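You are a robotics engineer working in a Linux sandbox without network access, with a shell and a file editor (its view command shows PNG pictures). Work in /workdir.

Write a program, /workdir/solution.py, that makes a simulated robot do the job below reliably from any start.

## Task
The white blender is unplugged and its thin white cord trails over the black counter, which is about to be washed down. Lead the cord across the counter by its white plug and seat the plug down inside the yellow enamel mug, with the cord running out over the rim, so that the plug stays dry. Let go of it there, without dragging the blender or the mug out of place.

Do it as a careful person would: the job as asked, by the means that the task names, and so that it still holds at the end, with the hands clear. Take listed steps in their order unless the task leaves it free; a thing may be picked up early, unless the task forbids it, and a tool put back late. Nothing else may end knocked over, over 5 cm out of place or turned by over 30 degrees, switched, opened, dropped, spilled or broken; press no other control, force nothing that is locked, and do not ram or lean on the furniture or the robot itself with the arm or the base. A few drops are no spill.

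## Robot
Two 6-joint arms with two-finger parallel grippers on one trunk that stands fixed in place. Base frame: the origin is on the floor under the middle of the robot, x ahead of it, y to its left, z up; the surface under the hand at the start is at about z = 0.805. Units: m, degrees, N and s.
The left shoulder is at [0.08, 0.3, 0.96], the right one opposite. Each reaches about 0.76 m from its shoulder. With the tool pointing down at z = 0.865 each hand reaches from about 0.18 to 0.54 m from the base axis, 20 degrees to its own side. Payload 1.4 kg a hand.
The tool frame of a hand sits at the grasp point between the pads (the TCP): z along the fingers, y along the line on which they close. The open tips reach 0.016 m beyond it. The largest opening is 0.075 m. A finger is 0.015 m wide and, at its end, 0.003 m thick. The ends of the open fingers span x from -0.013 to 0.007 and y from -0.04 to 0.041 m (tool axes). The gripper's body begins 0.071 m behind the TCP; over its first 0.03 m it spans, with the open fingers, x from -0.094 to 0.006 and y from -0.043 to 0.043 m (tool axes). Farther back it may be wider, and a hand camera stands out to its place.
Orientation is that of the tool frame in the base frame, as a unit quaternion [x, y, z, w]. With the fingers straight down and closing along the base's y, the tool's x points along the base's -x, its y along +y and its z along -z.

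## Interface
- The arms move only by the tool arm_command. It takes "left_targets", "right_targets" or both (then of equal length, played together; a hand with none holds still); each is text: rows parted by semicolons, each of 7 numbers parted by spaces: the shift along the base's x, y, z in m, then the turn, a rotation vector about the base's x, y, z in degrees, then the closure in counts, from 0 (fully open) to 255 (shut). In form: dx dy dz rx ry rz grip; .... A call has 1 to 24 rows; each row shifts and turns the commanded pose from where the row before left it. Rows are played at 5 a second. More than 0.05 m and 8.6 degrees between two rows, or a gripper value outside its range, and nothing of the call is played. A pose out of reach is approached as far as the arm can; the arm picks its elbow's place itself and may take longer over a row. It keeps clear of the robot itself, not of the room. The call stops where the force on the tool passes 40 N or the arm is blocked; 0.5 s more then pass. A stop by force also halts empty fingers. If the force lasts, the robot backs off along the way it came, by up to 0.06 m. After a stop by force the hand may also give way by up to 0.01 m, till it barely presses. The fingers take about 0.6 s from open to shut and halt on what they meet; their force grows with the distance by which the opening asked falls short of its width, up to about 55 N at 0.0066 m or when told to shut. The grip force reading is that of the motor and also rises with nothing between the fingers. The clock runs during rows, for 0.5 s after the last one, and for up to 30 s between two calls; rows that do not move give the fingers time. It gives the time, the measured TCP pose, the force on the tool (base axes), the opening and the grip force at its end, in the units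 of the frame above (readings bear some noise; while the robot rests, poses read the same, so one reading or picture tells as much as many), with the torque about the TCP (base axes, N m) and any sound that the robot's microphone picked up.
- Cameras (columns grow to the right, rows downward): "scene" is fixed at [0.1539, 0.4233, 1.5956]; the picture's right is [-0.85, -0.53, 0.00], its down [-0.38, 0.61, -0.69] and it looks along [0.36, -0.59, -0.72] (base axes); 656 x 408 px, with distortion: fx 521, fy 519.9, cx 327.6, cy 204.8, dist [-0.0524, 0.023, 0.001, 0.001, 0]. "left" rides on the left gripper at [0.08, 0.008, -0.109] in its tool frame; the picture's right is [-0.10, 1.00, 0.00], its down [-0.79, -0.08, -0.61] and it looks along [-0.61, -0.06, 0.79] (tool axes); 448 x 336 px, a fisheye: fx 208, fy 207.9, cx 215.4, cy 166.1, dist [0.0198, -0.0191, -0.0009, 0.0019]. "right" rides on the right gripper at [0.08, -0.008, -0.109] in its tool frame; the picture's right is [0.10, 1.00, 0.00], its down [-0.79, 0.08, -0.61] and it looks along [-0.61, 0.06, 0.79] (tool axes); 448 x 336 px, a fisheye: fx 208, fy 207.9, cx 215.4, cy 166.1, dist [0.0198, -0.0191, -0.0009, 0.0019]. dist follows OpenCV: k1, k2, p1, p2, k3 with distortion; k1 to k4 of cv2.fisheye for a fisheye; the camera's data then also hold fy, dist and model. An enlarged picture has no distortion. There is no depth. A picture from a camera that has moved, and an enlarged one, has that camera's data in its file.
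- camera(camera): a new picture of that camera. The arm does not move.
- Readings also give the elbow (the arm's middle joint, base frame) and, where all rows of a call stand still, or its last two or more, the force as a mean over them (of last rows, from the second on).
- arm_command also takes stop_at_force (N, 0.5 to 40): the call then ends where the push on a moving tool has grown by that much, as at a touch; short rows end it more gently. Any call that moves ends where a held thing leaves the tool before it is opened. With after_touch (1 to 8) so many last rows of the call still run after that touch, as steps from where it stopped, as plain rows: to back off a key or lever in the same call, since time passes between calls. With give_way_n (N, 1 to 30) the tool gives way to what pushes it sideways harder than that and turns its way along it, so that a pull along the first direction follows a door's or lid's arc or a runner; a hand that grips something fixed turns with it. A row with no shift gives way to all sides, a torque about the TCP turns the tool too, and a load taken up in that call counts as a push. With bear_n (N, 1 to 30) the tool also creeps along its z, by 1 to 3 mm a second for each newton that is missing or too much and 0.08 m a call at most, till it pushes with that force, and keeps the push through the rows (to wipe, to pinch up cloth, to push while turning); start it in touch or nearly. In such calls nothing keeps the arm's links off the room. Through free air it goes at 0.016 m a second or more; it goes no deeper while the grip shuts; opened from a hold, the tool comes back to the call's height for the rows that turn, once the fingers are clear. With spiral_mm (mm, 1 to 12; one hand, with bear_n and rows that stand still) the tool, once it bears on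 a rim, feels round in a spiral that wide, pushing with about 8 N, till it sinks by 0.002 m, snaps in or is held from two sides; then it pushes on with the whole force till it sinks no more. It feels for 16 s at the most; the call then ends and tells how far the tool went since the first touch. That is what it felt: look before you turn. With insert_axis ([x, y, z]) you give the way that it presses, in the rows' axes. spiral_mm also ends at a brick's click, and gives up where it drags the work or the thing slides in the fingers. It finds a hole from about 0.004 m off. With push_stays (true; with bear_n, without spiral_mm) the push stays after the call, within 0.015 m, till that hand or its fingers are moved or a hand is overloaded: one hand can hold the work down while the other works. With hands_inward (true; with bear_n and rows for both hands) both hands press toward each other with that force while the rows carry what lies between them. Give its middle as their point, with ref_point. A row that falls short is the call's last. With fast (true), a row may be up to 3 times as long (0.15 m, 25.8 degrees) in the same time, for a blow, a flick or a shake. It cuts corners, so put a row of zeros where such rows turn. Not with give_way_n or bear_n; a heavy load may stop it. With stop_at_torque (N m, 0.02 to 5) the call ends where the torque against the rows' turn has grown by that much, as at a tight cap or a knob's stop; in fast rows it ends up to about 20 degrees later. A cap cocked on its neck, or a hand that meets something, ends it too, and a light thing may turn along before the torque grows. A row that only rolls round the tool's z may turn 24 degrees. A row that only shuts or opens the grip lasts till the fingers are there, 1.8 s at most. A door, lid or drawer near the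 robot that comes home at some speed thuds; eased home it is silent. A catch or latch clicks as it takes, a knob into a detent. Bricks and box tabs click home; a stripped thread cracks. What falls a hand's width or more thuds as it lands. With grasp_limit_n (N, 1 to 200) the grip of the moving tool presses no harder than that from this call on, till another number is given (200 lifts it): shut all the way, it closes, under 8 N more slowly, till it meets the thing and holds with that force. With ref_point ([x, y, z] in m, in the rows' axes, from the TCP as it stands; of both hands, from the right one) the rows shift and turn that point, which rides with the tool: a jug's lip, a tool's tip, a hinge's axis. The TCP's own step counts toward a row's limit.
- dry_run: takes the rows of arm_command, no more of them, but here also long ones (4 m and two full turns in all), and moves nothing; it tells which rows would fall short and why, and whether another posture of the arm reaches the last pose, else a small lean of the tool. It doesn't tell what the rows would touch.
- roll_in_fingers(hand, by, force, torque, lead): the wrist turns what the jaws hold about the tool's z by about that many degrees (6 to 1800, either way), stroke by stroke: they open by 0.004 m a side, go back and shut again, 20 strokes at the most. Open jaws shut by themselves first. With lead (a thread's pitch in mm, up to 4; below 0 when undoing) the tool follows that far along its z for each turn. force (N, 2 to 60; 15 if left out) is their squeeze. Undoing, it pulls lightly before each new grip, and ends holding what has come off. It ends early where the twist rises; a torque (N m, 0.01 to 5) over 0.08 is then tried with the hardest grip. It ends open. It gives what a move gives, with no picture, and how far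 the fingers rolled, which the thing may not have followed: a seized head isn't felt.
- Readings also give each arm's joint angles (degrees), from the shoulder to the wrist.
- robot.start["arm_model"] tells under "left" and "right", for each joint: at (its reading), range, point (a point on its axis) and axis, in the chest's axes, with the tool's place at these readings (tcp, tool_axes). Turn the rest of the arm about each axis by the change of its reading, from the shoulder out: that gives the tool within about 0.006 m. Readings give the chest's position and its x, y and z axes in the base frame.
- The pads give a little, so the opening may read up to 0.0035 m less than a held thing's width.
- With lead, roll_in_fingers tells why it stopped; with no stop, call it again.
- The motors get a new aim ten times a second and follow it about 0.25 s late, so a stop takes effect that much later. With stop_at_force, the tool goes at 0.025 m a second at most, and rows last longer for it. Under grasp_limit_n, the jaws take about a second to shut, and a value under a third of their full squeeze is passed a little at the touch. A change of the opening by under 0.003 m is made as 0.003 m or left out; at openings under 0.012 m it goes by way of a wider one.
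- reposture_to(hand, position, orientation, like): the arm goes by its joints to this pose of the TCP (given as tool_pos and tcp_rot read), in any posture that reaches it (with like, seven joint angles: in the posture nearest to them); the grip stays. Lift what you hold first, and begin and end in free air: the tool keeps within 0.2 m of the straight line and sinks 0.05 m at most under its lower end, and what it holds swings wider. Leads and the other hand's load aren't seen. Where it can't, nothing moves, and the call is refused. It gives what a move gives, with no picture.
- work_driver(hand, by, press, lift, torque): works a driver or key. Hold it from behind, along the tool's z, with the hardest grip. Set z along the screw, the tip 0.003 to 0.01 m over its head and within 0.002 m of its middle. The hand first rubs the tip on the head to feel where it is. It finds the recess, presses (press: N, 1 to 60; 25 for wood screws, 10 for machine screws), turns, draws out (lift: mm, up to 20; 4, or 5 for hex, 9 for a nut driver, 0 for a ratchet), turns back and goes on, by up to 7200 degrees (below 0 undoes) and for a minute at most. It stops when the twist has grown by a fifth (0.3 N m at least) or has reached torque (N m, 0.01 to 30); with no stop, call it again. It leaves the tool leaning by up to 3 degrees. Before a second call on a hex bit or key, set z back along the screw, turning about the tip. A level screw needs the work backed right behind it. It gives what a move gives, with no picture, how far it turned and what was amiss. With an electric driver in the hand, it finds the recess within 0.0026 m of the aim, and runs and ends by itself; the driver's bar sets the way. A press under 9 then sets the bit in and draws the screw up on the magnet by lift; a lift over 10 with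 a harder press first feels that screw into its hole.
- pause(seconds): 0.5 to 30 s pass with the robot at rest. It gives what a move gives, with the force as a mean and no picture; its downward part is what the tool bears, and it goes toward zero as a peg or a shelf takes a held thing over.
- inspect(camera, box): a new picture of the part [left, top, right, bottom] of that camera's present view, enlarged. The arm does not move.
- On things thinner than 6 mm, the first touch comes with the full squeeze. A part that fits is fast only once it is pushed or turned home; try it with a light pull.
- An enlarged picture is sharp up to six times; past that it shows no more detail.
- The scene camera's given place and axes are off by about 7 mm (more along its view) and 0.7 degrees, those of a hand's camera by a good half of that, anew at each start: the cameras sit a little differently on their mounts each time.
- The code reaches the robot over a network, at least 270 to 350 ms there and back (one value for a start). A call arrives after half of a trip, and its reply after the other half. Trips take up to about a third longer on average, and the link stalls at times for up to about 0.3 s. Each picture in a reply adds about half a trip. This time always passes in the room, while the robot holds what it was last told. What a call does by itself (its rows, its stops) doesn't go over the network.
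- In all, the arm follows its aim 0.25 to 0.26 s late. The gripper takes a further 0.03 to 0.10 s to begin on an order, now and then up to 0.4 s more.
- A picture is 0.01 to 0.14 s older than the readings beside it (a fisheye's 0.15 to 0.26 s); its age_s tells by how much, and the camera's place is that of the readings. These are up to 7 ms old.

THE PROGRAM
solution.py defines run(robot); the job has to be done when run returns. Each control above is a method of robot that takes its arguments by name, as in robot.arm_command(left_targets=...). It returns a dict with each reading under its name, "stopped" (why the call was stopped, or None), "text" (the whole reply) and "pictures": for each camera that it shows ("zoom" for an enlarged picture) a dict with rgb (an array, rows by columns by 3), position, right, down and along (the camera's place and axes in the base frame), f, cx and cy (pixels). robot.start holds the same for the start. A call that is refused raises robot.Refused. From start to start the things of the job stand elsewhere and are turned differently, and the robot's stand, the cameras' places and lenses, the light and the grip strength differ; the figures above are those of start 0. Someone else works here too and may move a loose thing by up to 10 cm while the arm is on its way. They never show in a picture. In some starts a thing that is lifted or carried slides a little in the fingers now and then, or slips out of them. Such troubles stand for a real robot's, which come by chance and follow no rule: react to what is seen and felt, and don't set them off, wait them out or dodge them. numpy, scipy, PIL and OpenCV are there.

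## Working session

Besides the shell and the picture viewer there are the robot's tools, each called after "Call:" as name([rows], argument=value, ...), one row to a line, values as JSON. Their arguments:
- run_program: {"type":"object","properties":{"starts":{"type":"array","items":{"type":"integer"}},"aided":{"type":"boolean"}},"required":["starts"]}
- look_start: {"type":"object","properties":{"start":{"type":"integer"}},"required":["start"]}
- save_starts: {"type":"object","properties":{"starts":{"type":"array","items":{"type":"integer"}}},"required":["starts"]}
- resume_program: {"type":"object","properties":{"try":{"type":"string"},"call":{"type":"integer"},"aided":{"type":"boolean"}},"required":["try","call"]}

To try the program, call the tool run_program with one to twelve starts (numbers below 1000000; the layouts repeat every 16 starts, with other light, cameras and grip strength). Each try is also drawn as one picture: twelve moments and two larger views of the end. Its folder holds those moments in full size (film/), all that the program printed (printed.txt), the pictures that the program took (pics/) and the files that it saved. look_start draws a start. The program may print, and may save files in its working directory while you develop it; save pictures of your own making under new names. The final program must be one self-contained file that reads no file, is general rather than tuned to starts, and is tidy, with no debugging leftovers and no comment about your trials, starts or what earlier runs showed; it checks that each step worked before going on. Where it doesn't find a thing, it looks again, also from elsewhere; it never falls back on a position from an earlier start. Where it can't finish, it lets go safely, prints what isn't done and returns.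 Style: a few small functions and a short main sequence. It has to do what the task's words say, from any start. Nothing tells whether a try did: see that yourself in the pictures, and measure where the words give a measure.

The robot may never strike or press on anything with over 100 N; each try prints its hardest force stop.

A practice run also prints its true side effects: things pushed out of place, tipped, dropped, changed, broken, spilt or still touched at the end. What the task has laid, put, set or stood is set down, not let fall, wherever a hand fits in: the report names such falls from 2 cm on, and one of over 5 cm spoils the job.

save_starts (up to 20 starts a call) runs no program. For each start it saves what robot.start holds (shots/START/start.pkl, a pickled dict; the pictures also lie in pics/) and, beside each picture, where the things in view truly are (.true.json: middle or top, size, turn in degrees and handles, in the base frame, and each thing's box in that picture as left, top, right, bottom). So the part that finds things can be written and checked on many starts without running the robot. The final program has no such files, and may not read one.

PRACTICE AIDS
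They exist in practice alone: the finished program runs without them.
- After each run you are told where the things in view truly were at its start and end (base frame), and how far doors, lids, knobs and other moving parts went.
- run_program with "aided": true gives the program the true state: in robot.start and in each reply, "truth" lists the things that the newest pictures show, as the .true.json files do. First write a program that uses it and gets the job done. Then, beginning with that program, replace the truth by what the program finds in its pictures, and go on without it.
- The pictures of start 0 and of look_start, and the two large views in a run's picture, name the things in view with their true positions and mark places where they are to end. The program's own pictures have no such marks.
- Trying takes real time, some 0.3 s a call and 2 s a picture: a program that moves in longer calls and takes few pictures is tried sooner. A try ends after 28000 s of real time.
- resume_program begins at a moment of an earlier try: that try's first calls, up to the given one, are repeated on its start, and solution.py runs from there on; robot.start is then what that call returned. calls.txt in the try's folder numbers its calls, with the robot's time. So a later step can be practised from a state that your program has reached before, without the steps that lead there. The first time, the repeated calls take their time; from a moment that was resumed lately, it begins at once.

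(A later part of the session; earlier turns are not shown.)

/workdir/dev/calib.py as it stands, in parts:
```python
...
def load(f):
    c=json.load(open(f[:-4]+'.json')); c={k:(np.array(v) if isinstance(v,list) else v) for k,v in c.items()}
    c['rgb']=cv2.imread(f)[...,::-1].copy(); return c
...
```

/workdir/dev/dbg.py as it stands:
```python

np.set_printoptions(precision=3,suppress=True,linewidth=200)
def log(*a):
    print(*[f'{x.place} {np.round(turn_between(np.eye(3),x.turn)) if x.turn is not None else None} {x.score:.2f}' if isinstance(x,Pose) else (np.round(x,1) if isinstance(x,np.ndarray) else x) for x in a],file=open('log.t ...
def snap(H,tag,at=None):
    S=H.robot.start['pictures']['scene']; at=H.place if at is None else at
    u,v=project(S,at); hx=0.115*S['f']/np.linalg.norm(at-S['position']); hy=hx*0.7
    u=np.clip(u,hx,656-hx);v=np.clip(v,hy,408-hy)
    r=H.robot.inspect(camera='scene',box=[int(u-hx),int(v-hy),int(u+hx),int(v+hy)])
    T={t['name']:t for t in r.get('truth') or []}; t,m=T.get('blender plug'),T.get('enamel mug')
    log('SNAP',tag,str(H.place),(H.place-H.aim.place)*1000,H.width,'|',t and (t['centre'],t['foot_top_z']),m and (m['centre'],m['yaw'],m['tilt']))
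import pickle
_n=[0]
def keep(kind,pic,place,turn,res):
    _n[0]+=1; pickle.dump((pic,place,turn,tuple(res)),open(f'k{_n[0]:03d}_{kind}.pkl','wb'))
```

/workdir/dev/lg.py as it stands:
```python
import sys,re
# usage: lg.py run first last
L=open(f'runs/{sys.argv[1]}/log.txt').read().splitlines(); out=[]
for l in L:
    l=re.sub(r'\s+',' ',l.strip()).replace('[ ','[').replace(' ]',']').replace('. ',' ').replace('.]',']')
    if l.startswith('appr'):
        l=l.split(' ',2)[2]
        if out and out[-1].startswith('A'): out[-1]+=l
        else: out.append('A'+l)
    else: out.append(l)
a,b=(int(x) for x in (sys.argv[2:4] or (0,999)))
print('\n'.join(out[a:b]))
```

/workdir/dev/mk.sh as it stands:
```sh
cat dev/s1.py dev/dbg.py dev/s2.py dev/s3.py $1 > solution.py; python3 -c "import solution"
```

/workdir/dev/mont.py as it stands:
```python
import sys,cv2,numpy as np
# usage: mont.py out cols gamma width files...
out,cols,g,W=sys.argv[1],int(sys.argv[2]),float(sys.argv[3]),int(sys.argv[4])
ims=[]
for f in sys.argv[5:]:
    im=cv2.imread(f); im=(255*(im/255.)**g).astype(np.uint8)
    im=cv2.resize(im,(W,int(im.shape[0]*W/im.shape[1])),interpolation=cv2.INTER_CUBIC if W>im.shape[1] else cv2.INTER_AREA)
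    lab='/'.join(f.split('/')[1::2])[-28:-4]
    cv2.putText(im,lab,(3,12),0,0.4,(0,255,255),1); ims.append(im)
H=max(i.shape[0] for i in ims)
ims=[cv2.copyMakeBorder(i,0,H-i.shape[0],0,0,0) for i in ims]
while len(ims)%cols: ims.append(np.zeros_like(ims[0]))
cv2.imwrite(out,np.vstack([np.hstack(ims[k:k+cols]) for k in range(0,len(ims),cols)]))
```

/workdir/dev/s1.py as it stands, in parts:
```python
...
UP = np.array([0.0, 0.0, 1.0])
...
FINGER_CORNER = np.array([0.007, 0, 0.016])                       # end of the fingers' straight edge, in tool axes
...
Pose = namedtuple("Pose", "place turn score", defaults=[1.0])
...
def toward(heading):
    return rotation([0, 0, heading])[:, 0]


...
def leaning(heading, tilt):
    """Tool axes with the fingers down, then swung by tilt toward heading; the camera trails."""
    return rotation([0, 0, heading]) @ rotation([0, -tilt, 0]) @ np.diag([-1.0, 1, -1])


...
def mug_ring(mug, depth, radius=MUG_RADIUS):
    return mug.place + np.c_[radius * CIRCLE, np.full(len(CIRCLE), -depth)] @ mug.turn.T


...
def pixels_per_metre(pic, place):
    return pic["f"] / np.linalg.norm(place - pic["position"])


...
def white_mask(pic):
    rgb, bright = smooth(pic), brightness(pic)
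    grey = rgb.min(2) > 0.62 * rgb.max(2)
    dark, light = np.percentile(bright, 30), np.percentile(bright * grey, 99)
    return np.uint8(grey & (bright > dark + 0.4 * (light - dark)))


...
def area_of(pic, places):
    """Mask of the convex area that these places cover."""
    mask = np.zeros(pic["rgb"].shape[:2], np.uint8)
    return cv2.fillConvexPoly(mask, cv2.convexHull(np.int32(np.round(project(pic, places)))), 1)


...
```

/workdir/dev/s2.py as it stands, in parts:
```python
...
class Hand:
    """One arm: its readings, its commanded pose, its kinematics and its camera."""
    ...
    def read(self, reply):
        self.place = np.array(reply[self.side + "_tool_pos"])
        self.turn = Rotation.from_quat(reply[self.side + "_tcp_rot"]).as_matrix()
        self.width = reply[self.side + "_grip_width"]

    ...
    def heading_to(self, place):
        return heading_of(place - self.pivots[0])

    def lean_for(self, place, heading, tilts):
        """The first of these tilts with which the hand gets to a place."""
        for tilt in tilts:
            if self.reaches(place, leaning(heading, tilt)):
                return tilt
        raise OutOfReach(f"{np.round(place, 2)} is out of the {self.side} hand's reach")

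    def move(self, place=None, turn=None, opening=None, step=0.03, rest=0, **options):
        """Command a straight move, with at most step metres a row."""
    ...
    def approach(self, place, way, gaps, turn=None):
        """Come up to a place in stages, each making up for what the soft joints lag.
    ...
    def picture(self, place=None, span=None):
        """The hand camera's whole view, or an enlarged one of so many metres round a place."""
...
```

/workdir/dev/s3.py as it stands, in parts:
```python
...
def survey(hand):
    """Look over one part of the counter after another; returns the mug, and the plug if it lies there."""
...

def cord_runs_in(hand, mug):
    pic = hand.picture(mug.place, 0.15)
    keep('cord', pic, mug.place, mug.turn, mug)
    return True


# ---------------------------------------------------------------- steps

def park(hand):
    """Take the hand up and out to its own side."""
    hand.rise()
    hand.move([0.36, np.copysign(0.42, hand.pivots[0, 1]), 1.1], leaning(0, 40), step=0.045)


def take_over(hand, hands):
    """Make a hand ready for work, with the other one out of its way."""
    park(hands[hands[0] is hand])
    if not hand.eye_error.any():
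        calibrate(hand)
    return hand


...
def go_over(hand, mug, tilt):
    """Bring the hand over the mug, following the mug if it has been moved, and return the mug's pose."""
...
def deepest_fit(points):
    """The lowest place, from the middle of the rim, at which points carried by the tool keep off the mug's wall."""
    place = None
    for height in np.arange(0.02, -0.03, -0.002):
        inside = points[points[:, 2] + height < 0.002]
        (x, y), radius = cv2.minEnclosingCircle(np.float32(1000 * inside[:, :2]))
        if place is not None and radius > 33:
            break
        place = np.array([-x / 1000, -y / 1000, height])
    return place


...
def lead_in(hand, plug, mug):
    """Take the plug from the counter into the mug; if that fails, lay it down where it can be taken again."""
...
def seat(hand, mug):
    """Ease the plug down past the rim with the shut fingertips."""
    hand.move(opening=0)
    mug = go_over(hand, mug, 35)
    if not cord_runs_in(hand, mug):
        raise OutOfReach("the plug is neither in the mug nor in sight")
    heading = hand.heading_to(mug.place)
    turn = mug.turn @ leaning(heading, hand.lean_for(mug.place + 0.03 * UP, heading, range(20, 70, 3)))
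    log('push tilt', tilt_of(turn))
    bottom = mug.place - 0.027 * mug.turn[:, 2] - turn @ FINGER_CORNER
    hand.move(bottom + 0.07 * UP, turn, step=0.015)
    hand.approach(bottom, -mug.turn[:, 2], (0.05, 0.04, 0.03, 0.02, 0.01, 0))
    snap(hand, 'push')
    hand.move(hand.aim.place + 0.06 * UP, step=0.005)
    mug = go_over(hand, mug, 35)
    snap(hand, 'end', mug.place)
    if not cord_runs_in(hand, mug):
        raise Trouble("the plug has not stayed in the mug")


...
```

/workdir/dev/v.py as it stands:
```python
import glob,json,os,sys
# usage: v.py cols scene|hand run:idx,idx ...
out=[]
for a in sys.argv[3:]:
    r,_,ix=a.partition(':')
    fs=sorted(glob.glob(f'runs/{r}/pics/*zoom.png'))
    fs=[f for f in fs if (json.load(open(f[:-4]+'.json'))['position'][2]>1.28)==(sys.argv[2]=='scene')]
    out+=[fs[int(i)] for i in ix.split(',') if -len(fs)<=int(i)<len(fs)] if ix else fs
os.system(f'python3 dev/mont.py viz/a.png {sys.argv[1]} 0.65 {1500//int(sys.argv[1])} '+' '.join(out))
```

Call:
run_program(starts=[0,1], aided=true)

```text
start 0: the program ran to its end; ended at 72 s after 48 calls; force stops 0; side effects: none; picture: runs/020_start0/film.png
truly, at the start (base frame, m): blender plug middle [0.55, -0.153, 0.822], turned 95.0 degrees; enamel mug middle [0.559, 0.07, 0.845], turned 51.0 degrees; corner cupboard door bolt middle [0.372, 0.21, 0.657], slid to 0.0 (shut 0.0, open 0.03); slice of bread middle [0.449, -0.57, 0.825]; slice of bread middle [0.449, -0.57, 0.812]; coffee maker switch middle [0.7, 0.214, 0.821], turned to -12.0 degrees (shut -12.0, open 12.0); corner cupboard latch middle [0.37, 0.133, 0.604], turned to -0.0 degrees (shut 0.0, open 90.0); coffee carafe middle [0.762, 0.211, 0.904], turned -144.0 degrees;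 aluminium beaker middle [0.52, -0.685, 0.86], turned -90.0 degrees; sandwich press switch middle [0.629, -0.63, 0.833], turned to -7.0 degrees (shut -7.0, open 7.0); blender cord middle [0.79, -0.208, 0.815]; sandwich press plate middle [0.743, -0.52, 0.898], turned to -0.0 degrees (shut 0.0, open 100.0); big water bottle middle [0.795, 0.447, 0.982], turned -84.0 degrees; sandwich press middle [0.766, -0.52, 0.839], turned -90.0 degrees; blender dial middle [0.703, 0.001, 0.872], turned to 0.0 degrees (shut 0.0, open 100.0); coffee maker middle [0.81, 0.229, 0.955], turned -82.0 degrees
truly, at the end (base frame, m): blender plug middle [0.546, 0.072, 0.861], turned -151.0 degrees; enamel mug middle [0.559, 0.072, 0.845], turned 50.0 degrees; slice of bread middle [0.449, -0.57, 0.825]; slice of bread middle [0.449, -0.57, 0.812]; aluminium beaker middle [0.52, -0.685, 0.86], turned -90.0 degrees; sandwich press switch middle [0.629, -0.63, 0.833], turned to -7.0 degrees (shut -7.0, open 7.0); lid middle [0.795, 0.447, 1.155], turned -84.0 degrees; sandwich press plate middle [0.743, -0.52, 0.898], turned to -0.0 degrees (shut 0.0, open 100.0)
truly, parts that move: corner cupboard door bolt slides from 0 (shut) to 30 (open) mm: 0 at the start, 0 to 0 on the way, 0 at the end; coffee maker switch turns from -12 (shut) to 12 (open) degrees: -12 at the start, -12 to -12 on the way, -12 at the end; corner cupboard latch turns from 0 (shut) to 90 (open) degrees: -0 at the start, -0 to -0 on the way, -0 at the end; sandwich press switch turns from -7 (shut) to 7 (open) degrees: -7 at the start, -7 to -7 on the way, -7 at the end; sandwich press plate turns from 0 (shut) to 100 (open) degrees: -0 at the start, -0 to -0 on the way, -0 at the end; blender dial turns from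 0 (shut) to 100 (open) degrees: 0 at the start, 0 to 0 on the way, 0 at the end; blender rotor turns from 0 (shut) to 360 (open) degrees: 0 at the start, 0 to 0 on the way, 0 at the end; coffee maker lid turns from 0 (shut) to 93 (open) degrees: -0 at the start, -0 to -0 on the way, -0 at the end

start 1: the program ran to its end; ended at 77 s after 48 calls; force stops 0; side effects: none; picture: runs/020_start1/film.png
truly, at the start (base frame, m): blender plug middle [0.6, -0.103, 0.822], turned 95.0 degrees; enamel mug middle [0.55, 0.195, 0.845], turned 24.0 degrees; corner cupboard door bolt middle [0.422, 0.26, 0.657], slid to 0.0 (shut 0.0, open 0.03); slice of bread middle [0.499, -0.52, 0.825]; slice of bread middle [0.499, -0.52, 0.812]; corner cupboard latch middle [0.42, 0.183, 0.604], turned to -0.0 degrees (shut 0.0, open 90.0); coffee maker switch middle [0.75, 0.264, 0.821], turned to -12.0 degrees (shut -12.0, open 12.0); aluminium beaker middle [0.57, -0.635, 0.86], turned -90.0 degrees; sandwich press switch middle [0.679, -0.58, 0.833], turned to -7.0 degrees (shut -7.0, open 7.0); coffee carafe middle [0.812, 0.261, 0.904], turned -144.0 degrees; sandwich press plate middle [0.793, -0.47, 0.898], turned to -0.0 degrees (shut 0.0, open 100.0); blender dial middle [0.753, 0.051, 0.872], turned to 0.0 degrees (shut 0.0, open 100.0)
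truly, at the end (base frame, m): blender plug middle [0.532, 0.203, 0.856], turned -147.0 degrees; enamel mug middle [0.55, 0.196, 0.845], turned 21.0 degrees; slice of bread middle [0.499, -0.52, 0.825]; slice of bread middle [0.499, -0.52, 0.812]; aluminium beaker middle [0.57, -0.635, 0.86], turned -90.0 degrees; aluminium beaker middle [0.56, -0.72, 0.86], turned -90.0 degrees; sandwich press switch middle [0.679, -0.58, 0.833], turned to -7.0 degrees (shut -7.0, open 7.0)
truly, parts that move: corner cupboard door bolt slides from 0 (shut) to 30 (open) mm: 0 at the start, 0 to 0 on the way, 0 at the end; corner cupboard latch turns from 0 (shut) to 90 (open) degrees: -0 at the start, -0 to -0 on the way, -0 at the end; coffee maker switch turns from -12 (shut) to 12 (open) degrees: -12 at the start, -12 to -12 on the way, -12 at the end; sandwich press switch turns from -7 (shut) to 7 (open) degrees: -7 at the start, -7 to -7 on the way, -7 at the end; sandwich press plate turns from 0 (shut) to 100 (open) degrees: -0 at the start, -0 to -0 on the way, -0 at the end; blender dial turns from 0 (shut) to 100 (open) degrees: 0 at the start, 0 to 0 on the way, 0 at the end; blender rotor turns from 0 (shut) to 360 (open) degrees: 0 at the start, 0 to 0 on the way, 0 at the end; coffee maker lid turns from 0 (shut) to 93 (open) degrees: -0 at the start, -0 to -0 on the way, -0 at the end
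```

```bash
cd /workdir && for s in 0 1; do echo $s; python3 dev/lg.py 020_start$s | grep "^SNAP\|^shut"| cut -c1-170; done; python3 - <<'E'
from PIL import Image
import glob
W=Image.new('RGB',(1500,620))
for r,s in enumerate((0,1)):
    fs=sorted(glob.glob(f'runs/020_start{s}/film/*.png'))
    for c,k in enumerate((6,7,11)): W.paste(Image.open(fs[k]).resize((500,310)),(500*c,310*r))
W.point(lambda v:255*(v/255)**0.7).save('viz/a.png')
E
```

```text
0
shut 0.0234
SNAP over [0.481 0.147 1.036] [-2 -1.6 -4.2] 0.0234 | ([0.474, 0.151, 1.009], [0.984, 1.034]) ([0.559, 0.07, 0.845], 51.0, 0)
SNAP down [0.553 0.06 0.898] [-2.1 2.1 1.1] 0.0234 | ([0.552, 0.069, 0.872], [0.848, 0.897]) ([0.559, 0.07, 0.845], 51.0, 0)
SNAP open [0.518 0.033 0.966] [2.1 3.6 -2.5] 0.0343 | ([0.546, 0.072, 0.861], [0.83, 0.892]) ([0.559, 0.072, 0.845], 50.0, 0)
SNAP rest [0.36 -0.419 1.1] [0.1 0.5 0.1] 0.0343 | ([0.546, 0.072, 0.861], [0.83, 0.892]) ([0.559, 0.072, 0.845], 50.0, 0)
1
shut 0.0236
SNAP over [0.47 0.272 1.028] [5.4 -10.1 -11.5] 0.0236 | ([0.467, 0.276, 0.995], [0.97, 1.02]) ([0.55, 0.195, 0.845], 24.0, 0)
SNAP down [0.538 0.193 0.903] [-0.6 0.2 1] 0.0232 | ([0.535, 0.199, 0.872], [0.847, 0.897]) ([0.55, 0.195, 0.845], 24.0, 0)
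SNAP open [0.506 0.16 0.966] [1.3 2.5 -5.3] 0.0344 | ([0.532, 0.203, 0.856], [0.826, 0.887]) ([0.55, 0.196, 0.845], 21.0, 0)
SNAP rest [0.361 -0.419 1.098] [1.3 0.5 -2] 0.0344 | ([0.532, 0.203, 0.856], [0.826, 0.887]) ([0.55, 0.196, 0.845], 21.0, 0)
```

View /workdir/viz/a.png

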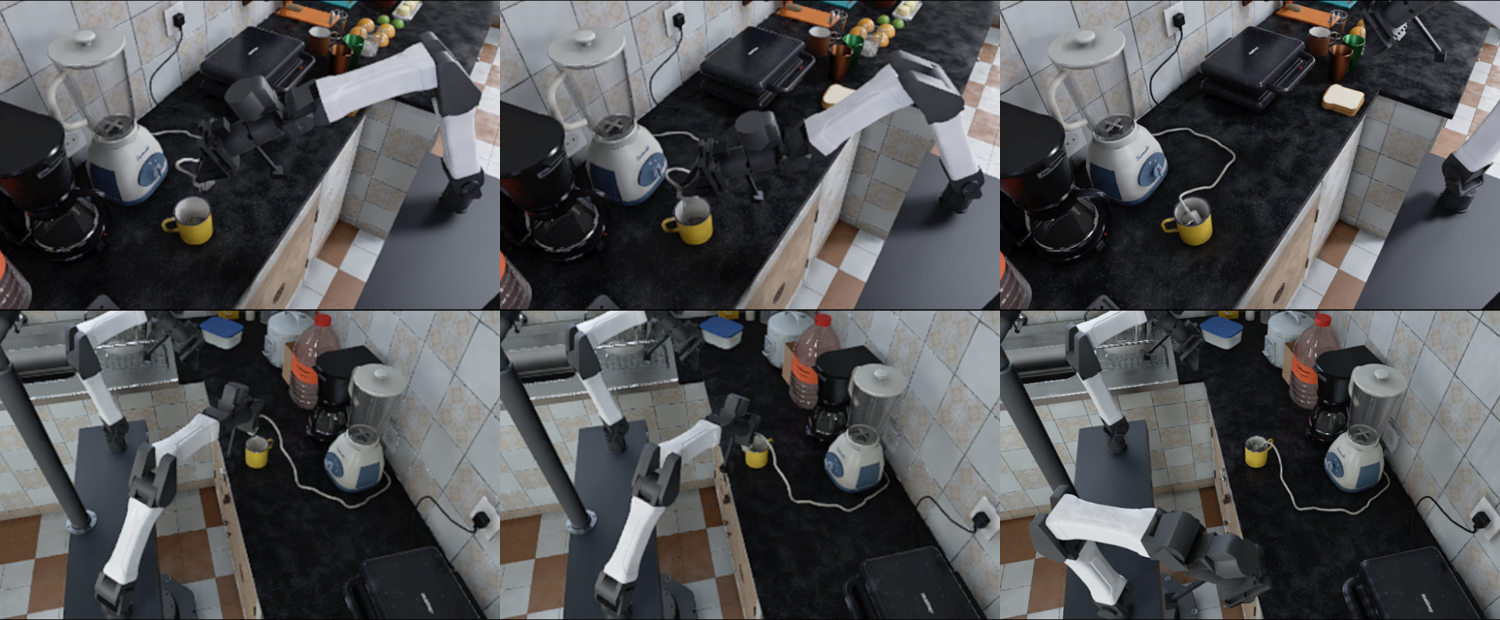

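```bash
cd /workdir && cat > dev/x6.py <<'E'
def run(robot):
    hands=[Hand(robot,'right'),Hand(robot,'left')]; hand=hands[0]
    mug,plug=survey(take_over(hand,hands))
    mug=lead_in(hand,plug,mug)
    hand=take_over(hands[1],hands); hand.move(opening=0)
    for depth,off in ((0.027,0),(0.036,0),(0.045,0),(0.054,0)):
        mug = go_over(hand, mug, 35)
        heading = hand.heading_to(mug.place)
        turn = mug.turn @ leaning(heading, hand.lean_for(mug.place + 0.03 * UP, heading, range(20, 70, 3)))
        bottom = mug.place - depth * mug.turn[:, 2] - turn @ [0,0,0.016]+off*toward(heading)
        hand.move(bottom + (0.043+depth) * UP, turn, step=0.015)
        hand.approach(bottom, -mug.turn[:, 2], np.linspace(depth+0.02,0,6))
        snap(hand, f'push{depth}',mug.place)
        hand.move(hand.aim.place + (0.033+depth) * UP, step=0.005)
        snap(hand, 'up',mug.place)
    park(hand)
E
sh dev/mk.sh dev/x6.py
```

```text
(no output)
```

Call:
run_program(starts=[0,1,4], aided=true)

```text
start 0: the program ran to its end; ended at 145 s after 94 calls; force stops 0; side effects: none; picture: runs/021_start0/film.png
truly, at the start (base frame, m): blender plug middle [0.55, -0.153, 0.822], turned 95.0 degrees; enamel mug middle [0.559, 0.07, 0.845], turned 51.0 degrees; corner cupboard door bolt middle [0.372, 0.21, 0.657], slid to 0.0 (shut 0.0, open 0.03); slice of bread middle [0.449, -0.57, 0.825]; slice of bread middle [0.449, -0.57, 0.812]; coffee maker switch middle [0.7, 0.214, 0.821], turned to -12.0 degrees (shut -12.0, open 12.0); corner cupboard latch middle [0.37, 0.133, 0.604], turned to -0.0 degrees (shut 0.0, open 90.0); coffee carafe middle [0.762, 0.211, 0.904], turned -144.0 degrees; aluminium beaker middle [0.52, -0.685, 0.86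], turned -90.0 degrees; sandwich press switch middle [0.629, -0.63, 0.833], turned to -7.0 degrees (shut -7.0, open 7.0); blender cord middle [0.79, -0.208, 0.815]; sandwich press plate middle [0.743, -0.52, 0.898], turned to -0.0 degrees (shut 0.0, open 100.0); big water bottle middle [0.795, 0.447, 0.982], turned -84.0 degrees; sandwich press middle [0.766, -0.52, 0.839], turned -90.0 degrees; blender dial middle [0.703, 0.001, 0.872], turned to 0.0 degrees (shut 0.0, open 100.0); coffee maker middle [0.81, 0.229, 0.955], turned -82.0 degrees
truly, at the end (base frame, m): blender plug middle [0.553, 0.073, 0.85], turned -167.0 degrees; enamel mug middle [0.573, 0.072, 0.845], turned 45.0 degrees; slice of bread middle [0.449, -0.57, 0.825]; slice of bread middle [0.449, -0.57, 0.812]; aluminium beaker middle [0.52, -0.685, 0.86], turned -90.0 degrees; sandwich press switch middle [0.629, -0.63, 0.833], turned to -7.0 degrees (shut -7.0, open 7.0); lid middle [0.795, 0.447, 1.155], turned -84.0 degrees; sandwich press plate middle [0.743, -0.52, 0.898], turned to -0.0 degrees (shut 0.0, open 100.0)
truly, parts that move: corner cupboard door bolt slides from 0 (shut) to 30 (open) mm: 0 at the start, 0 to 0 on the way, 0 at the end; coffee maker switch turns from -12 (shut) to 12 (open) degrees: -12 at the start, -12 to -12 on the way, -12 at the end; corner cupboard latch turns from 0 (shut) to 90 (open) degrees: -0 at the start, -0 to -0 on the way, -0 at the end; sandwich press switch turns from -7 (shut) to 7 (open) degrees: -7 at the start, -7 to -7 on the way, -7 at the end; sandwich press plate turns from 0 (shut) to 100 (open) degrees: -0 at the start, -0 to -0 on the way, -0 at the end; blender dial turns from 0 (shut) to 100 (open) degrees: 0 at the start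, 0 to 0 on the way, 0 at the end; blender rotor turns from 0 (shut) to 360 (open) degrees: 0 at the start, 0 to 0 on the way, 0 at the end; coffee maker lid turns from 0 (shut) to 93 (open) degrees: -0 at the start, -0 to -0 on the way, -0 at the end

start 1: the program ran to its end; ended at 152 s after 94 calls; force stops 0; side effects: none; picture: runs/021_start1/film.png
truly, at the start (base frame, m): blender plug middle [0.6, -0.103, 0.822], turned 95.0 degrees; enamel mug middle [0.55, 0.195, 0.845], turned 24.0 degrees; corner cupboard door bolt middle [0.422, 0.26, 0.657], slid to 0.0 (shut 0.0, open 0.03); slice of bread middle [0.499, -0.52, 0.825]; slice of bread middle [0.499, -0.52, 0.812]; corner cupboard latch middle [0.42, 0.183, 0.604], turned to -0.0 degrees (shut 0.0, open 90.0); coffee maker switch middle [0.75, 0.264, 0.821], turned to -12.0 degrees (shut -12.0, open 12.0); aluminium beaker middle [0.57, -0.635, 0.86], turned -90.0 degrees; sandwich press switch middle [0.679, -0.58, 0.833], turned to -7.0 degrees (shut -7.0, open 7.0); coffee carafe middle [0.812, 0.261, 0.904], turned -144.0 degrees; sandwich press plate middle [0.793, -0.47, 0.898], turned to -0.0 degrees (shut 0.0, open 100.0); blender dial middle [0.753, 0.051, 0.872], turned to 0.0 degrees (shut 0.0, open 100.0)
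truly, at the end (base frame, m): blender plug middle [0.533, 0.207, 0.846], turned -159.0 degrees; enamel mug middle [0.552, 0.199, 0.845], turned 17.0 degrees; slice of bread middle [0.499, -0.52, 0.825]; slice of bread middle [0.499, -0.52, 0.812]; aluminium beaker middle [0.57, -0.635, 0.86], turned -90.0 degrees; aluminium beaker middle [0.56, -0.72, 0.86], turned -90.0 degrees; sandwich press switch middle [0.679, -0.58, 0.833], turned to -7.0 degrees (shut -7.0, open 7.0)
truly, parts that move: corner cupboard door bolt slides from 0 (shut) to 30 (open) mm: 0 at the start, 0 to 0 on the way, 0 at the end; corner cupboard latch turns from 0 (shut) to 90 (open) degrees: -0 at the start, -0 to -0 on the way, -0 at the end; coffee maker switch turns from -12 (shut) to 12 (open) degrees: -12 at the start, -12 to -12 on the way, -12 at the end; sandwich press switch turns from -7 (shut) to 7 (open) degrees: -7 at the start, -7 to -7 on the way, -7 at the end; sandwich press plate turns from 0 (shut) to 100 (open) degrees: -0 at the start, -0 to -0 on the way, -0 at the end; blender dial turns from 0 (shut) to 100 (open) degrees: 0 at the start, 0 to 0 on the way, 0 at the end; blender rotor turns from 0 (shut) to 360 (open) degrees: 0 at the start, 0 to 0 on the way, 0 at the end; coffee maker lid turns from 0 (shut) to 93 (open) degrees: -0 at the start, -0 to -0 on the way, -0 at the end

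start 4: the program ran to its end; ended at 144 s after 94 calls; force stops 0; side effects: none; picture: runs/021_start4/film.png
truly, at the start (base frame, m): blender plug middle [0.55, -0.103, 0.822], turned 95.0 degrees; enamel mug middle [0.464, 0.153, 0.845], turned -41.0 degrees; slice of bread middle [0.449, -0.52, 0.825]; corner cupboard door bolt middle [0.372, 0.26, 0.657], slid to 0.0 (shut 0.0, open 0.03); slice of bread middle [0.449, -0.52, 0.812]; corner cupboard latch middle [0.37, 0.183, 0.604], turned to -0.0 degrees (shut 0.0, open 90.0); coffee maker switch middle [0.7, 0.264, 0.821], turned to -12.0 degrees (shut -12.0, open 12.0); aluminium beaker middle [0.52, -0.635, 0.86], turned -90.0 degrees; sandwich press switch middle [0.629, -0.58, 0.833], turned to -7.0 degrees (shut -7.0, open 7.0); coffee carafe middle [0.762, 0.261, 0.904], turned -144.0 degrees; sandwich press plate middle [0.743, -0.47, 0.898], turned to -0.0 degrees (shut 0.0, open 100.0); blender dial middle [0.703, 0.051, 0.872], turned to 0.0 degrees (shut 0.0, open 100.0); sandwich press middle [0.766, -0.47, 0.839], turned -90.0 degrees; blender cord middle [0.79, -0.158, 0.815]; aluminium beaker middle [0.51, -0.72, 0.86], turned -90.0 degrees; coffee maker middle [0.81, 0.279, 0.955], turned -82.0 degrees
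truly, at the end (base frame, m): blender plug middle [0.449, 0.179, 0.848], turned -153.0 degrees; enamel mug middle [0.47, 0.158, 0.845], turned -52.0 degrees; slice of bread middle [0.449, -0.52, 0.825]; slice of bread middle [0.449, -0.52, 0.812]; aluminium beaker middle [0.52, -0.635, 0.86], turned -90.0 degrees; sandwich press switch middle [0.629, -0.58, 0.833], turned to -7.0 degrees (shut -7.0, open 7.0); aluminium beaker middle [0.51, -0.72, 0.86], turned -90.0 degrees; sandwich press plate middle [0.743, -0.47, 0.898], turned to -0.0 degrees (shut 0.0, open 100.0); lid middle [0.795, 0.497, 1.155], turned -84.0 degrees
truly, parts that move: corner cupboard door bolt slides from 0 (shut) to 30 (open) mm: 0 at the start, 0 to 0 on the way, 0 at the end; corner cupboard latch turns from 0 (shut) to 90 (open) degrees: -0 at the start, -0 to -0 on the way, -0 at the end; coffee maker switch turns from -12 (shut) to 12 (open) degrees: -12 at the start, -12 to -12 on the way, -12 at the end; sandwich press switch turns from -7 (shut) to 7 (open) degrees: -7 at the start, -7 to -7 on the way, -7 at the end; sandwich press plate turns from 0 (shut) to 100 (open) degrees: -0 at the start, -0 to -0 on the way, -0 at the end; blender dial turns from 0 (shut) to 100 (open) degrees: 0 at the start, 0 to 0 on the way, 0 at the end; blender rotor turns from 0 (shut) to 360 (open) degrees: 0 at the start, 0 to 0 on the way, 0 at the end; coffee maker lid turns from 0 (shut) to 93 (open) degrees: -0 at the start, -0 to -0 on the way, -0 at the end
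```

```bash
cd /workdir && for s in 0 1 4; do echo $s; python3 dev/lg.py 021_start$s | grep "^SNAP\|^tilt"| sed 's/\[.*|//' | cut -c1-170; done; python3 dev/v.py 4 scene 021_start0:4,5,8,9 021_start1:4,5,8,9 021_start4:4,5,8,9
```

```text
0
tilt 20 miss [-9.5 0 17.6] rot [0.2 -0.5 -0.4]
tilt 20 miss [-1.1 0.2 1.3] rot [-0.1 -0.6 -0.4]
SNAP down  ([0.555, 0.072, 0.882], [0.857, 0.907]) ([0.561, 0.071, 0.846], 52.0, 2)
SNAP open  ([0.547, 0.072, 0.86], [0.828, 0.892]) ([0.559, 0.072, 0.845], 51.0, 0)
SNAP push0.027  ([0.556, 0.07, 0.846], [0.817, 0.875]) ([0.56, 0.073, 0.845], 49.0, 0)
SNAP up  ([0.55, 0.073, 0.854], [0.822, 0.885]) ([0.56, 0.073, 0.845], 49.0, 0)
SNAP push0.036  ([0.561, 0.069, 0.837], [0.812, 0.863]) ([0.563, 0.074, 0.845], 47.0, 0)
SNAP up  ([0.549, 0.076, 0.852], [0.821, 0.883]) ([0.563, 0.074, 0.845], 47.0, 0)
SNAP push0.045  ([0.566, 0.067, 0.831], [0.809, 0.853]) ([0.566, 0.074, 0.845], 46.0, 1)
SNAP up  ([0.546, 0.075, 0.85], [0.819, 0.88]) ([0.565, 0.074, 0.845], 46.0, 0)
SNAP push0.054  ([0.572, 0.062, 0.831], [0.809, 0.853]) ([0.574, 0.071, 0.845], 45.0, 0)
SNAP up  ([0.553, 0.073, 0.85], [0.82, 0.88]) ([0.573, 0.072, 0.845], 45.0, 0)
1
tilt 34 miss [-4.3 -1.7 19] rot [0.4 0.1 0.1]
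tilt 34 miss [1.9 1.1 0.8] rot [-0 -0.9 -0.2]
SNAP down  ([0.533, 0.2, 0.871], [0.846, 0.895]) ([0.55, 0.195, 0.845], 24.0, 0)
SNAP open  ([0.531, 0.202, 0.856], [0.825, 0.887]) ([0.55, 0.196, 0.845], 22.0, 0)
SNAP push0.027  ([0.541, 0.203, 0.841], [0.814, 0.869]) ([0.551, 0.198, 0.845], 19.0, 0)
SNAP up  ([0.534, 0.205, 0.849], [0.819, 0.879]) ([0.551, 0.198, 0.845], 19.0, 0)
SNAP push0.036  ([0.544, 0.203, 0.836], [0.811, 0.861]) ([0.552, 0.199, 0.845], 18.0, 0)
SNAP up  ([0.532, 0.207, 0.847], [0.818, 0.877]) ([0.552, 0.199, 0.845], 18.0, 0)
SNAP push0.045  ([0.544, 0.202, 0.834], [0.809, 0.86]) ([0.552, 0.199, 0.845], 17.0, 0)
SNAP up  ([0.533, 0.207, 0.847], [0.817, 0.876]) ([0.552, 0.199, 0.845], 17.0, 0)
SNAP push0.054  ([0.545, 0.202, 0.834], [0.809, 0.858]) ([0.552, 0.199, 0.845], 17.0, 0)
SNAP up  ([0.533, 0.207, 0.846], [0.817, 0.875]) ([0.552, 0.199, 0.845], 17.0, 0)
4
tilt 24 miss [-11.3 1.6 16.5] rot [-0.4 -0.5 -0.4]
tilt 24 miss [-0.9 0.1 -0.9] rot [-0.3 -0.3 -0.2]
SNAP down  ([0.448, 0.172, 0.877], [0.853, 0.902]) ([0.464, 0.153, 0.845], -41.0, 0)
SNAP open  ([0.447, 0.177, 0.854], [0.823, 0.885]) ([0.463, 0.154, 0.845], -42.0, 0)
SNAP push0.027  ([0.456, 0.177, 0.843], [0.815, 0.871]) ([0.463, 0.155, 0.845], -43.0, 0)
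SNAP up  ([0.449, 0.178, 0.85], [0.819, 0.88]) ([0.463, 0.155, 0.845], -43.0, 0)
SNAP push0.036  ([0.461, 0.178, 0.835], [0.811, 0.859]) ([0.464, 0.157, 0.845], -45.0, 0)
SNAP up  ([0.446, 0.181, 0.848], [0.818, 0.878]) ([0.464, 0.157, 0.845], -45.0, 0)
SNAP push0.045  ([0.462, 0.176, 0.832], [0.809, 0.855]) ([0.464, 0.157, 0.845], -46.0, 0)
SNAP up  ([0.446, 0.181, 0.846], [0.817, 0.875]) ([0.464, 0.157, 0.845], -46.0, 0)
SNAP push0.054  ([0.474, 0.174, 0.833], [0.809, 0.857]) ([0.476, 0.156, 0.846], -51.0, 3)
SNAP up  ([0.449, 0.179, 0.848], [0.818, 0.877]) ([0.47, 0.158, 0.845], -52.0, 0)
```

View /workdir/viz/a.png

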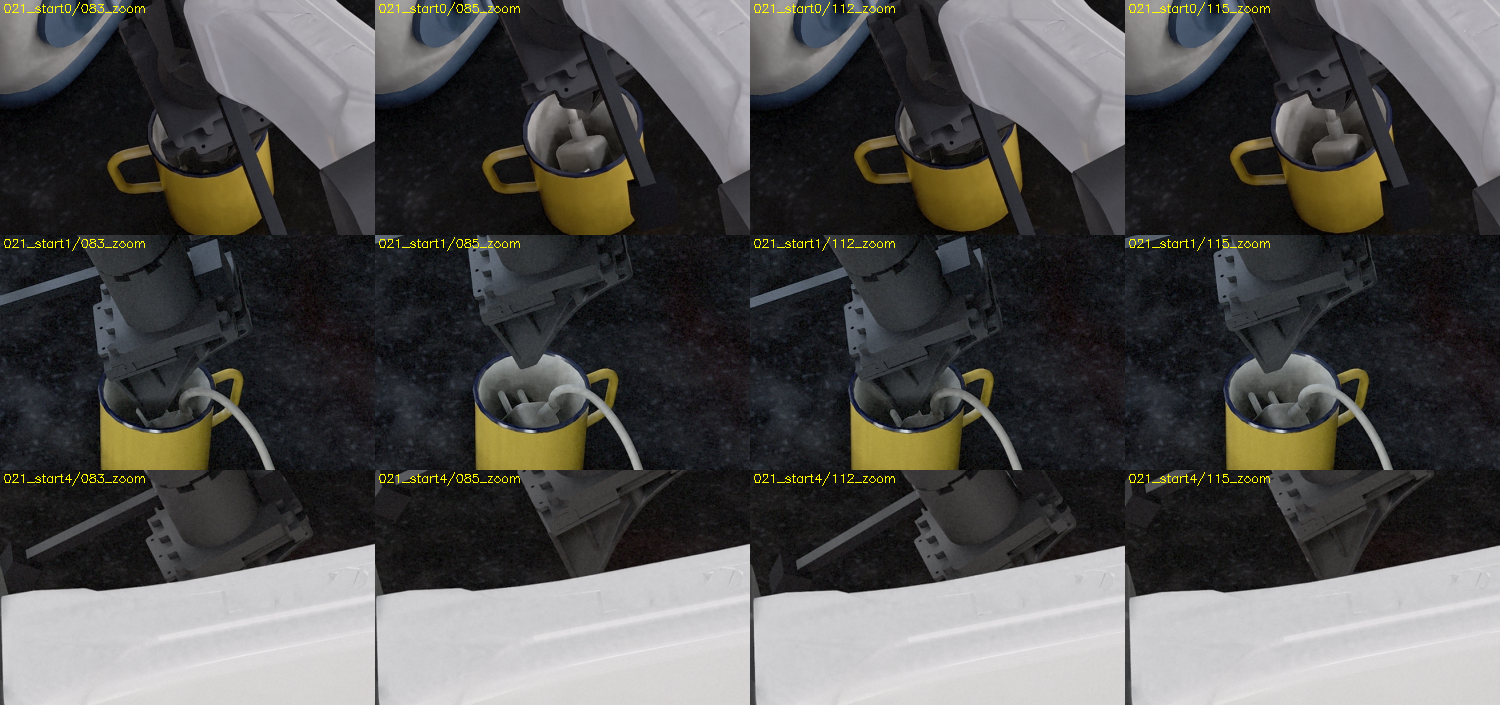

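```bash
cd /workdir && python3 dev/lg.py 021_start0 0 26 | cut -c1-200; python3 dev/t7.py show 4 '021_start0/k00[7-9]*' '021_start0/k010*' '019_start0/k00[7-9]*' '019_start0/k01[01]*'
```

```text
cal right [6.2 0 -6.1]
mug [0.547 0.058 0.89] [-0 -3 -0] 0.92
plug [0.56 -0.159 0.828] [-2 -3 0] 0.96
plug [0.553 -0.161 0.825] [-1 -2 1] 0.98
A[-4.3 -0.8 -3.9][1.5 -0.6 -0.8][-0.6 -0.2 0.3]
plug [0.551 -0.162 0.824] [-1 -2 1] 0.99
tilt 20 miss [-9.5 0 17.6] rot [0.2 -0.5 -0.4]
A[0.1 0.6 -0.1][-0.5 -0.1 -0.3]
plug [0.552 -0.161 0.824] [-1 -2 1] 0.99
tilt 20 miss [-1.1 0.2 1.3] rot [-0.1 -0.6 -0.4]
shut 0.0234
plug [0.547 -0.162 0.841] [-2 -0 -0] 0.96
held [15.5 -0.4 10.5] slid [0.6 1 -1.2] [0.6 0.1 0.6] 0.0234
plug [0.551 -0.161 0.941] [-0 -6 -0] 0.95
held [15.8 -0.3 11] slid [0.3 0.1 0.5] [-0.3 -0.1 -0.2] 0.0234
mug [0.549 0.061 0.895] [-0 -4 0] 0.95
plug [0.547 0.061 0.949] [11 -40 33] 0.72
held [15.9 0.1 7.7] slid [0.1 0.4 -3.3] [1.8 14.3 1] 0.0234
mug [0.549 0.06 0.894] [-1 -2 0] 0.95
again [-0.1 -0.5 -0.8]
spot [4.4 0.2 4]
A[-4.7 -1.7 -6.8][-1.5 0.3 -1.2][-0.2 0.8 0.9][2.3 2.5 7.7][1.9 1.4 2.7][0.7 -0.2 0.5][2.2 1.5 9]
SNAP down [0.555 0.062 0.907] [0.6 2.1 8.4] 0.0234 | ([0.555, 0.072, 0.882], [0.857, 0.907]) ([0.561, 0.071, 0.846], 52.0, 2)
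SNAP open [0.517 0.035 0.966] [1.9 3.3 -2.6] 0.0343 | ([0.547, 0.072, 0.86], [0.828, 0.892]) ([0.559, 0.072, 0.845], 51.0, 0)
cal left [-0.9 0.7 4.4]
mug [0.546 0.058 0.887] [-3 -0 0] 0.90
```

View /workdir/viz/a.png

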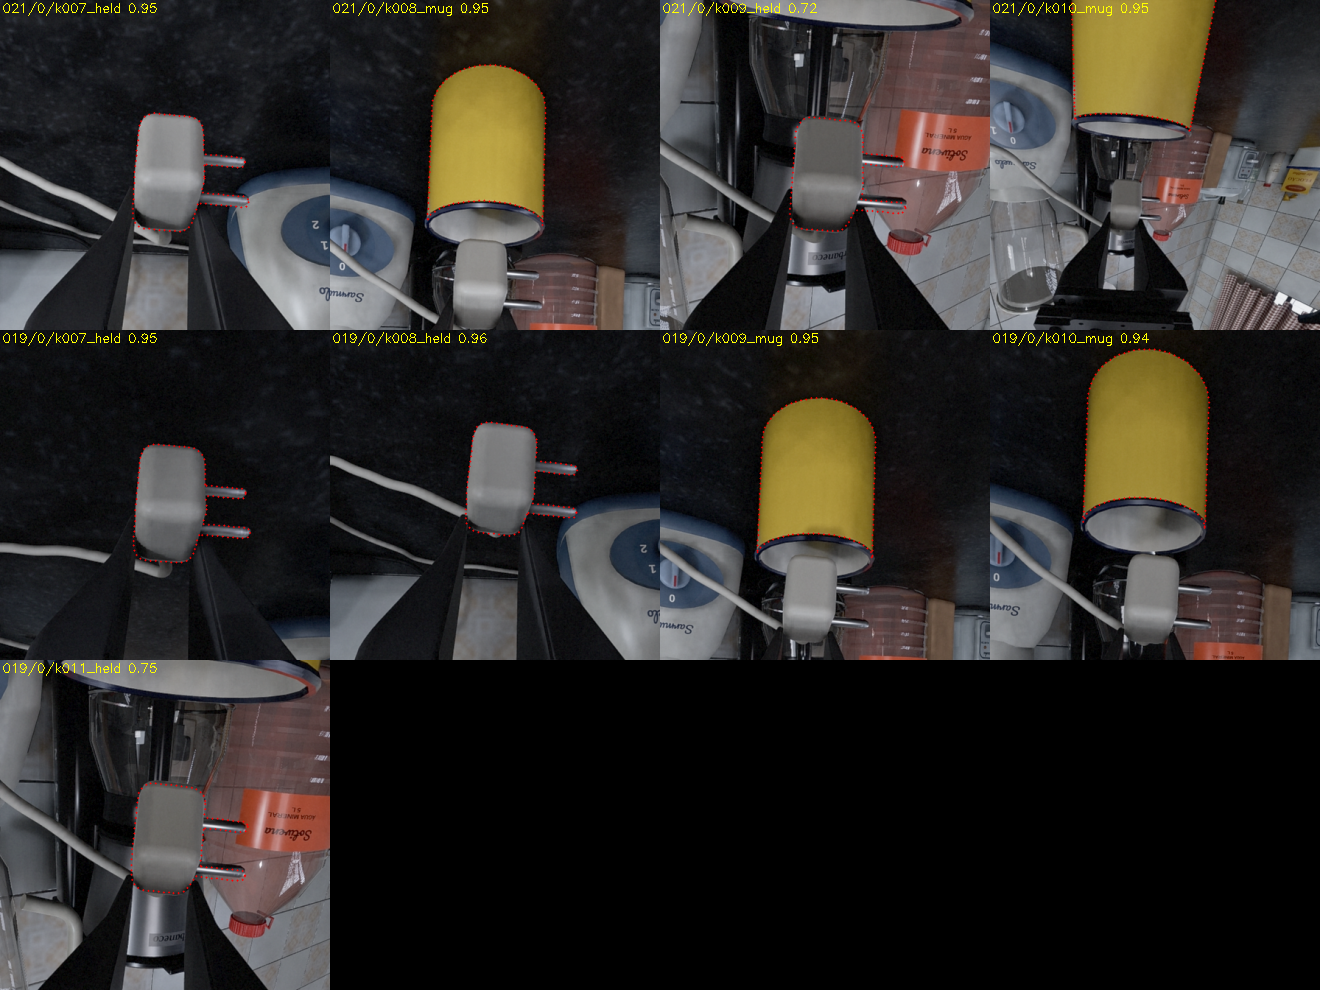

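```bash
cd /workdir && cat > dev/t8.py <<'E'
import pickle,sys,glob
exec(open('dev/s1.py').read())
def clutter(pic,mug):
    mm=pixels_per_metre(pic,mug.place)/1000
    shade=cv2.GaussianBlur(np.log(pic['rgb'].mean(2)+5),(0,0),0.8*mm)
    slope=np.hypot(*np.gradient(shade))*mm
    m=area_of(pic,mug_ring(mug,0,0.028))>0
    lap=abs(cv2.Laplacian(shade,-1))*mm*mm
    return np.percentile(slope[m],[50,80,90]),np.percentile(lap[m],[50,80,90]),mm
np.set_printoptions(precision=1,suppress=True)
for pat in sys.argv[1:]:
    print(pat)
    for f in sorted(glob.glob('runs/'+pat)):
        pic,place,turn,old=pickle.load(open(f,'rb')); a,b,mm=clutter(pic,Pose(*old))
        print('  ',f[5:-4],a*100,b*100,round(mm,1))
E
python3 dev/t8.py '01[57]_start*/k01[2-4]*cord*' '01[57]_start*/k001*mug*' '019*/k001*mug*'
```

```text
01[57]_start*/k01[2-4]*cord*
   015_start6/k013_cord [ 6.5 15.  20.6] [ 3.5  9.7 17.3] 2.3
   015_start9/k012_cord [ 5.9 11.4 15.7] [ 2.5  7.  11.4] 2.5
   015_start9/k014_cord [ 5.8 11.7 16.2] [ 2.4  7.1 12.5] 2.5
   017_start0/k012_cord [ 6.1 12.7 19.2] [ 3.2  9.7 17.8] 2.4
   017_start0/k014_cord [ 6.5 13.3 20.9] [ 3.2  9.7 19. ] 2.4
   017_start11/k012_cord [ 5.6 10.1 13.7] [ 2.2  5.8 10.5] 2.4
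   017_start11/k014_cord [ 5.7 10.7 14. ] [ 2.3  6.1 11.4] 2.5
   017_start12/k012_cord [ 6.7 13.3 18.7] [ 3.2  8.5 15. ] 2.4
   017_start12/k014_cord [ 6.3 12.3 19.1] [ 3.   8.9 16. ] 2.4
   017_start3/k012_cord [ 6.4 13.4 18.1] [ 2.7  7.4 13. ] 2.4
   017_start3/k014_cord [ 6.5 13.5 18.3] [ 2.6  7.6 13.3] 2.5
01[57]_start*/k001*mug*
   015_start12/k001_mug [3.2 4.6 5.3] [1.2 2.4 3.1] 1.2
   015_start3/k001_mug [ 5.1 10.3 14.6] [ 1.8  5.5 11.3] 2.1
   015_start6/k001_mug [3.5 4.5 5.1] [0.7 1.4 1.9] 1.3
   015_start9/k001_mug [2.2 3.2 3.7] [0.7 1.4 1.8] 1.6
   017_start0/k001_mug [ 4.7  8.2 13.5] [1.7 4.4 7. ] 1.9
   017_start1/k001_mug [3.5 4.6 5. ] [0.7 1.3 1.8] 1.6
   017_start10/k001_mug [ 5.1  9.5 11.6] [1.1 2.9 4.8] 1.8
   017_start11/k001_mug [ 5.9  9.6 13.5] [1.5 4.  7.2] 2.0
   017_start12/k001_mug [3.2 4.6 5.2] [1.2 2.4 3.2] 1.2
   017_start3/k001_mug [ 4.9  9.9 15.2] [ 1.8  5.6 12.6] 2.1
019*/k001*mug*
   019_start0/k001_mug [ 4.1  7.2 10.9] [1.6 3.7 5.7] 2.0
   019_start1/k001_mug [3.7 4.7 5.3] [0.7 1.5 2. ] 1.8
   019_start10/k001_mug [ 5.6 10.1 12.4] [1.3 3.1 5.2] 1.8
```

```bash
cd /workdir && cat > dev/t8.py <<'E'
import pickle,sys,glob
exec(open('dev/s1.py').read())
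def test(pic,mug):
    white=white_mask(pic)
    labels=cv2.connectedComponents(white)[1]
    inside,near=(area_of(pic,mug_ring(mug,0,r))>0 for r in (0.03,0.055))
    joined=np.isin(labels,labels[inside])&(white>0)
    return (joined&~near).sum()/(pixels_per_metre(pic,mug.place)/1000)**2,joined
ims=[]
for pat in sys.argv[1:]:
    out=[]
    for f in sorted(glob.glob('runs/'+pat)):
        pic,place,turn,old=pickle.load(open(f,'rb')); a,j=test(pic,Pose(*old)); out.append(round(a))
        if ('cord' in f)!=(a>30) or len(ims)<0:
            im=pic['rgb'][...,::-1].copy(); im[j,2]=255; im=cv2.resize(im,(300,300)); cv2.putText(im,f[5:-4],(2,12),0,0.42,(0,255,255),1); ims.append(im)
    print(pat,out)
ims=ims[:15]
while len(ims)%5 or not ims: ims.append(np.zeros((300,300,3),np.uint8))
cv2.imwrite('viz/a.png',np.vstack([np.hstack(ims[k:k+5]) for k in range(0,len(ims),5)]))
E
python3 dev/t8.py '01[57]_start*/k0[012]*cord*' '01[579]_start*/k001*mug*' '02*/k001*mug*' '017_start10/*mug*'
```

```text
01[57]_start*/k0[012]*cord* [419, 407, 181, 228, 0, 164, 173, 186, 192, 166, 205, 192, 266, 207, 418, 373]
01[579]_start*/k001*mug* [0, 0, 0, 0, 0, 0, 0, 0, 0, 0, 0, 0, 0]
02*/k001*mug* [0, 0, 0, 0, 0]
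017_start10/*mug* [0, 0, 0, 0, 0, 0, 0]
```

View /workdir/viz/a.png

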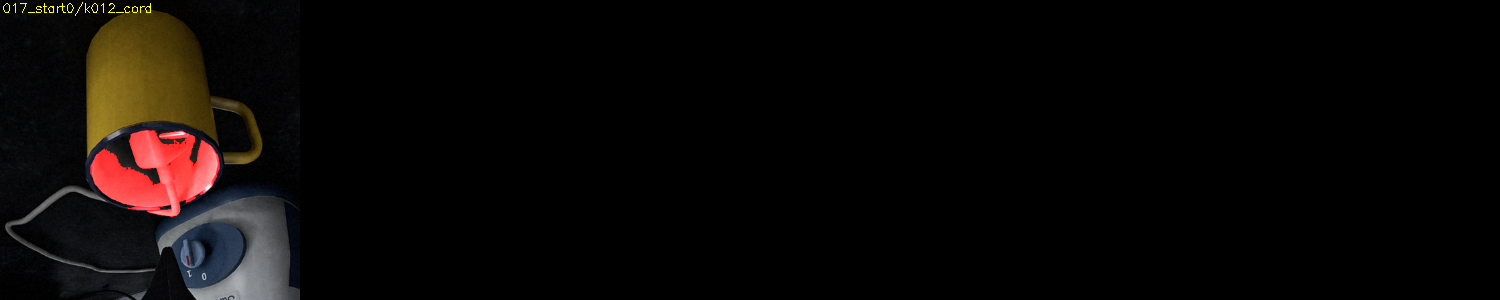

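```bash
cd /workdir && sed -i 's/(0.03,0.055)/(0.03,0.043)/; s/a>30/a>10/' dev/t8.py && python3 dev/t8.py '01[57]_start*/k0[012]*cord*' '01[579]_start*/k001*mug*' '02*/k001*mug*' '017_start10/*mug*' '021*/k01[1-4]*mug*'
python3 - <<'E'
s=open('/workdir/dev/s3.py').read()
a=s.index('def cord_runs_in'); b=s.index('# ---------------------------------------------------------------- steps')
s=s[:a]+'''def cord_runs_in(hand, mug):
    """Whether something white leads from the mug's mouth out across its dark rim."""
    pic = hand.picture(mug.place, 0.15)
    labels = cv2.connectedComponents(white_mask(pic))[1]
    mouth, rim = (area_of(pic, mug_ring(mug, 0, radius)) > 0 for radius in (0.03, 0.043))
    beyond = np.isin(labels, labels[mouth]) & (labels > 0) & ~rim
    keep('cord', pic, mug.place, mug.turn, mug); log('cord', beyond.sum() / (0.001 * pixels_per_metre(pic, mug.place)) ** 2)
    return beyond.sum() > (0.003 * pixels_per_metre(pic, mug.place)) ** 2


'''+s[b:]
s=s.replace("radius > 33","radius > 30")
s=s.replace('''    bottom = mug.place - 0.027 * mug.turn[:, 2] - turn @ FINGER_CORNER
    hand.move(bottom + 0.07 * UP, turn, step=0.015)
    hand.approach(bottom, -mug.turn[:, 2], (0.05, 0.04, 0.03, 0.02, 0.01, 0))
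''','''    depth = min(0.037, 0.024 / np.tan(np.radians(tilt)))
    bottom = mug.place - depth * mug.turn[:, 2] - FINGER_CORNER[2] * turn[:, 2]
    hand.move(bottom + (depth + 0.045) * UP, turn, step=0.015)
    hand.approach(bottom, -mug.turn[:, 2], np.linspace(depth + 0.02, 0, 6))
''').replace('''    turn = mug.turn @ leaning(heading, hand.lean_for(mug.place + 0.03 * UP, heading, range(20, 70, 3)))
''','''    tilt = hand.lean_for(mug.place + 0.03 * UP + 0.015 * toward(heading), heading, range(20, 75, 3))
    turn = mug.turn @ leaning(heading, tilt)
''').replace("hand.move(hand.aim.place + 0.06 * UP, step=0.005)","hand.move(hand.aim.place + (depth + 0.03) * UP, step=0.005)")
open('/workdir/dev/s3.py','w').write(s)
E
cd /workdir && sh dev/mk.sh
```

```text
01[57]_start*/k0[012]*cord* [706, 681, 363, 406, 24, 304, 342, 390, 286, 267, 344, 371, 463, 375, 551, 562]
01[579]_start*/k001*mug* [0, 0, 0, 0, 0, 0, 0, 0, 0, 0, 0, 0, 0]
02*/k001*mug* [0, 0, 0, 0, 0]
017_start10/*mug* [0, 0, 0, 0, 0, 0, 0]
021*/k01[1-4]*mug* [31, 489, 555, 596, 451, 547, 528, 526, 529, 590, 577, 589]
```

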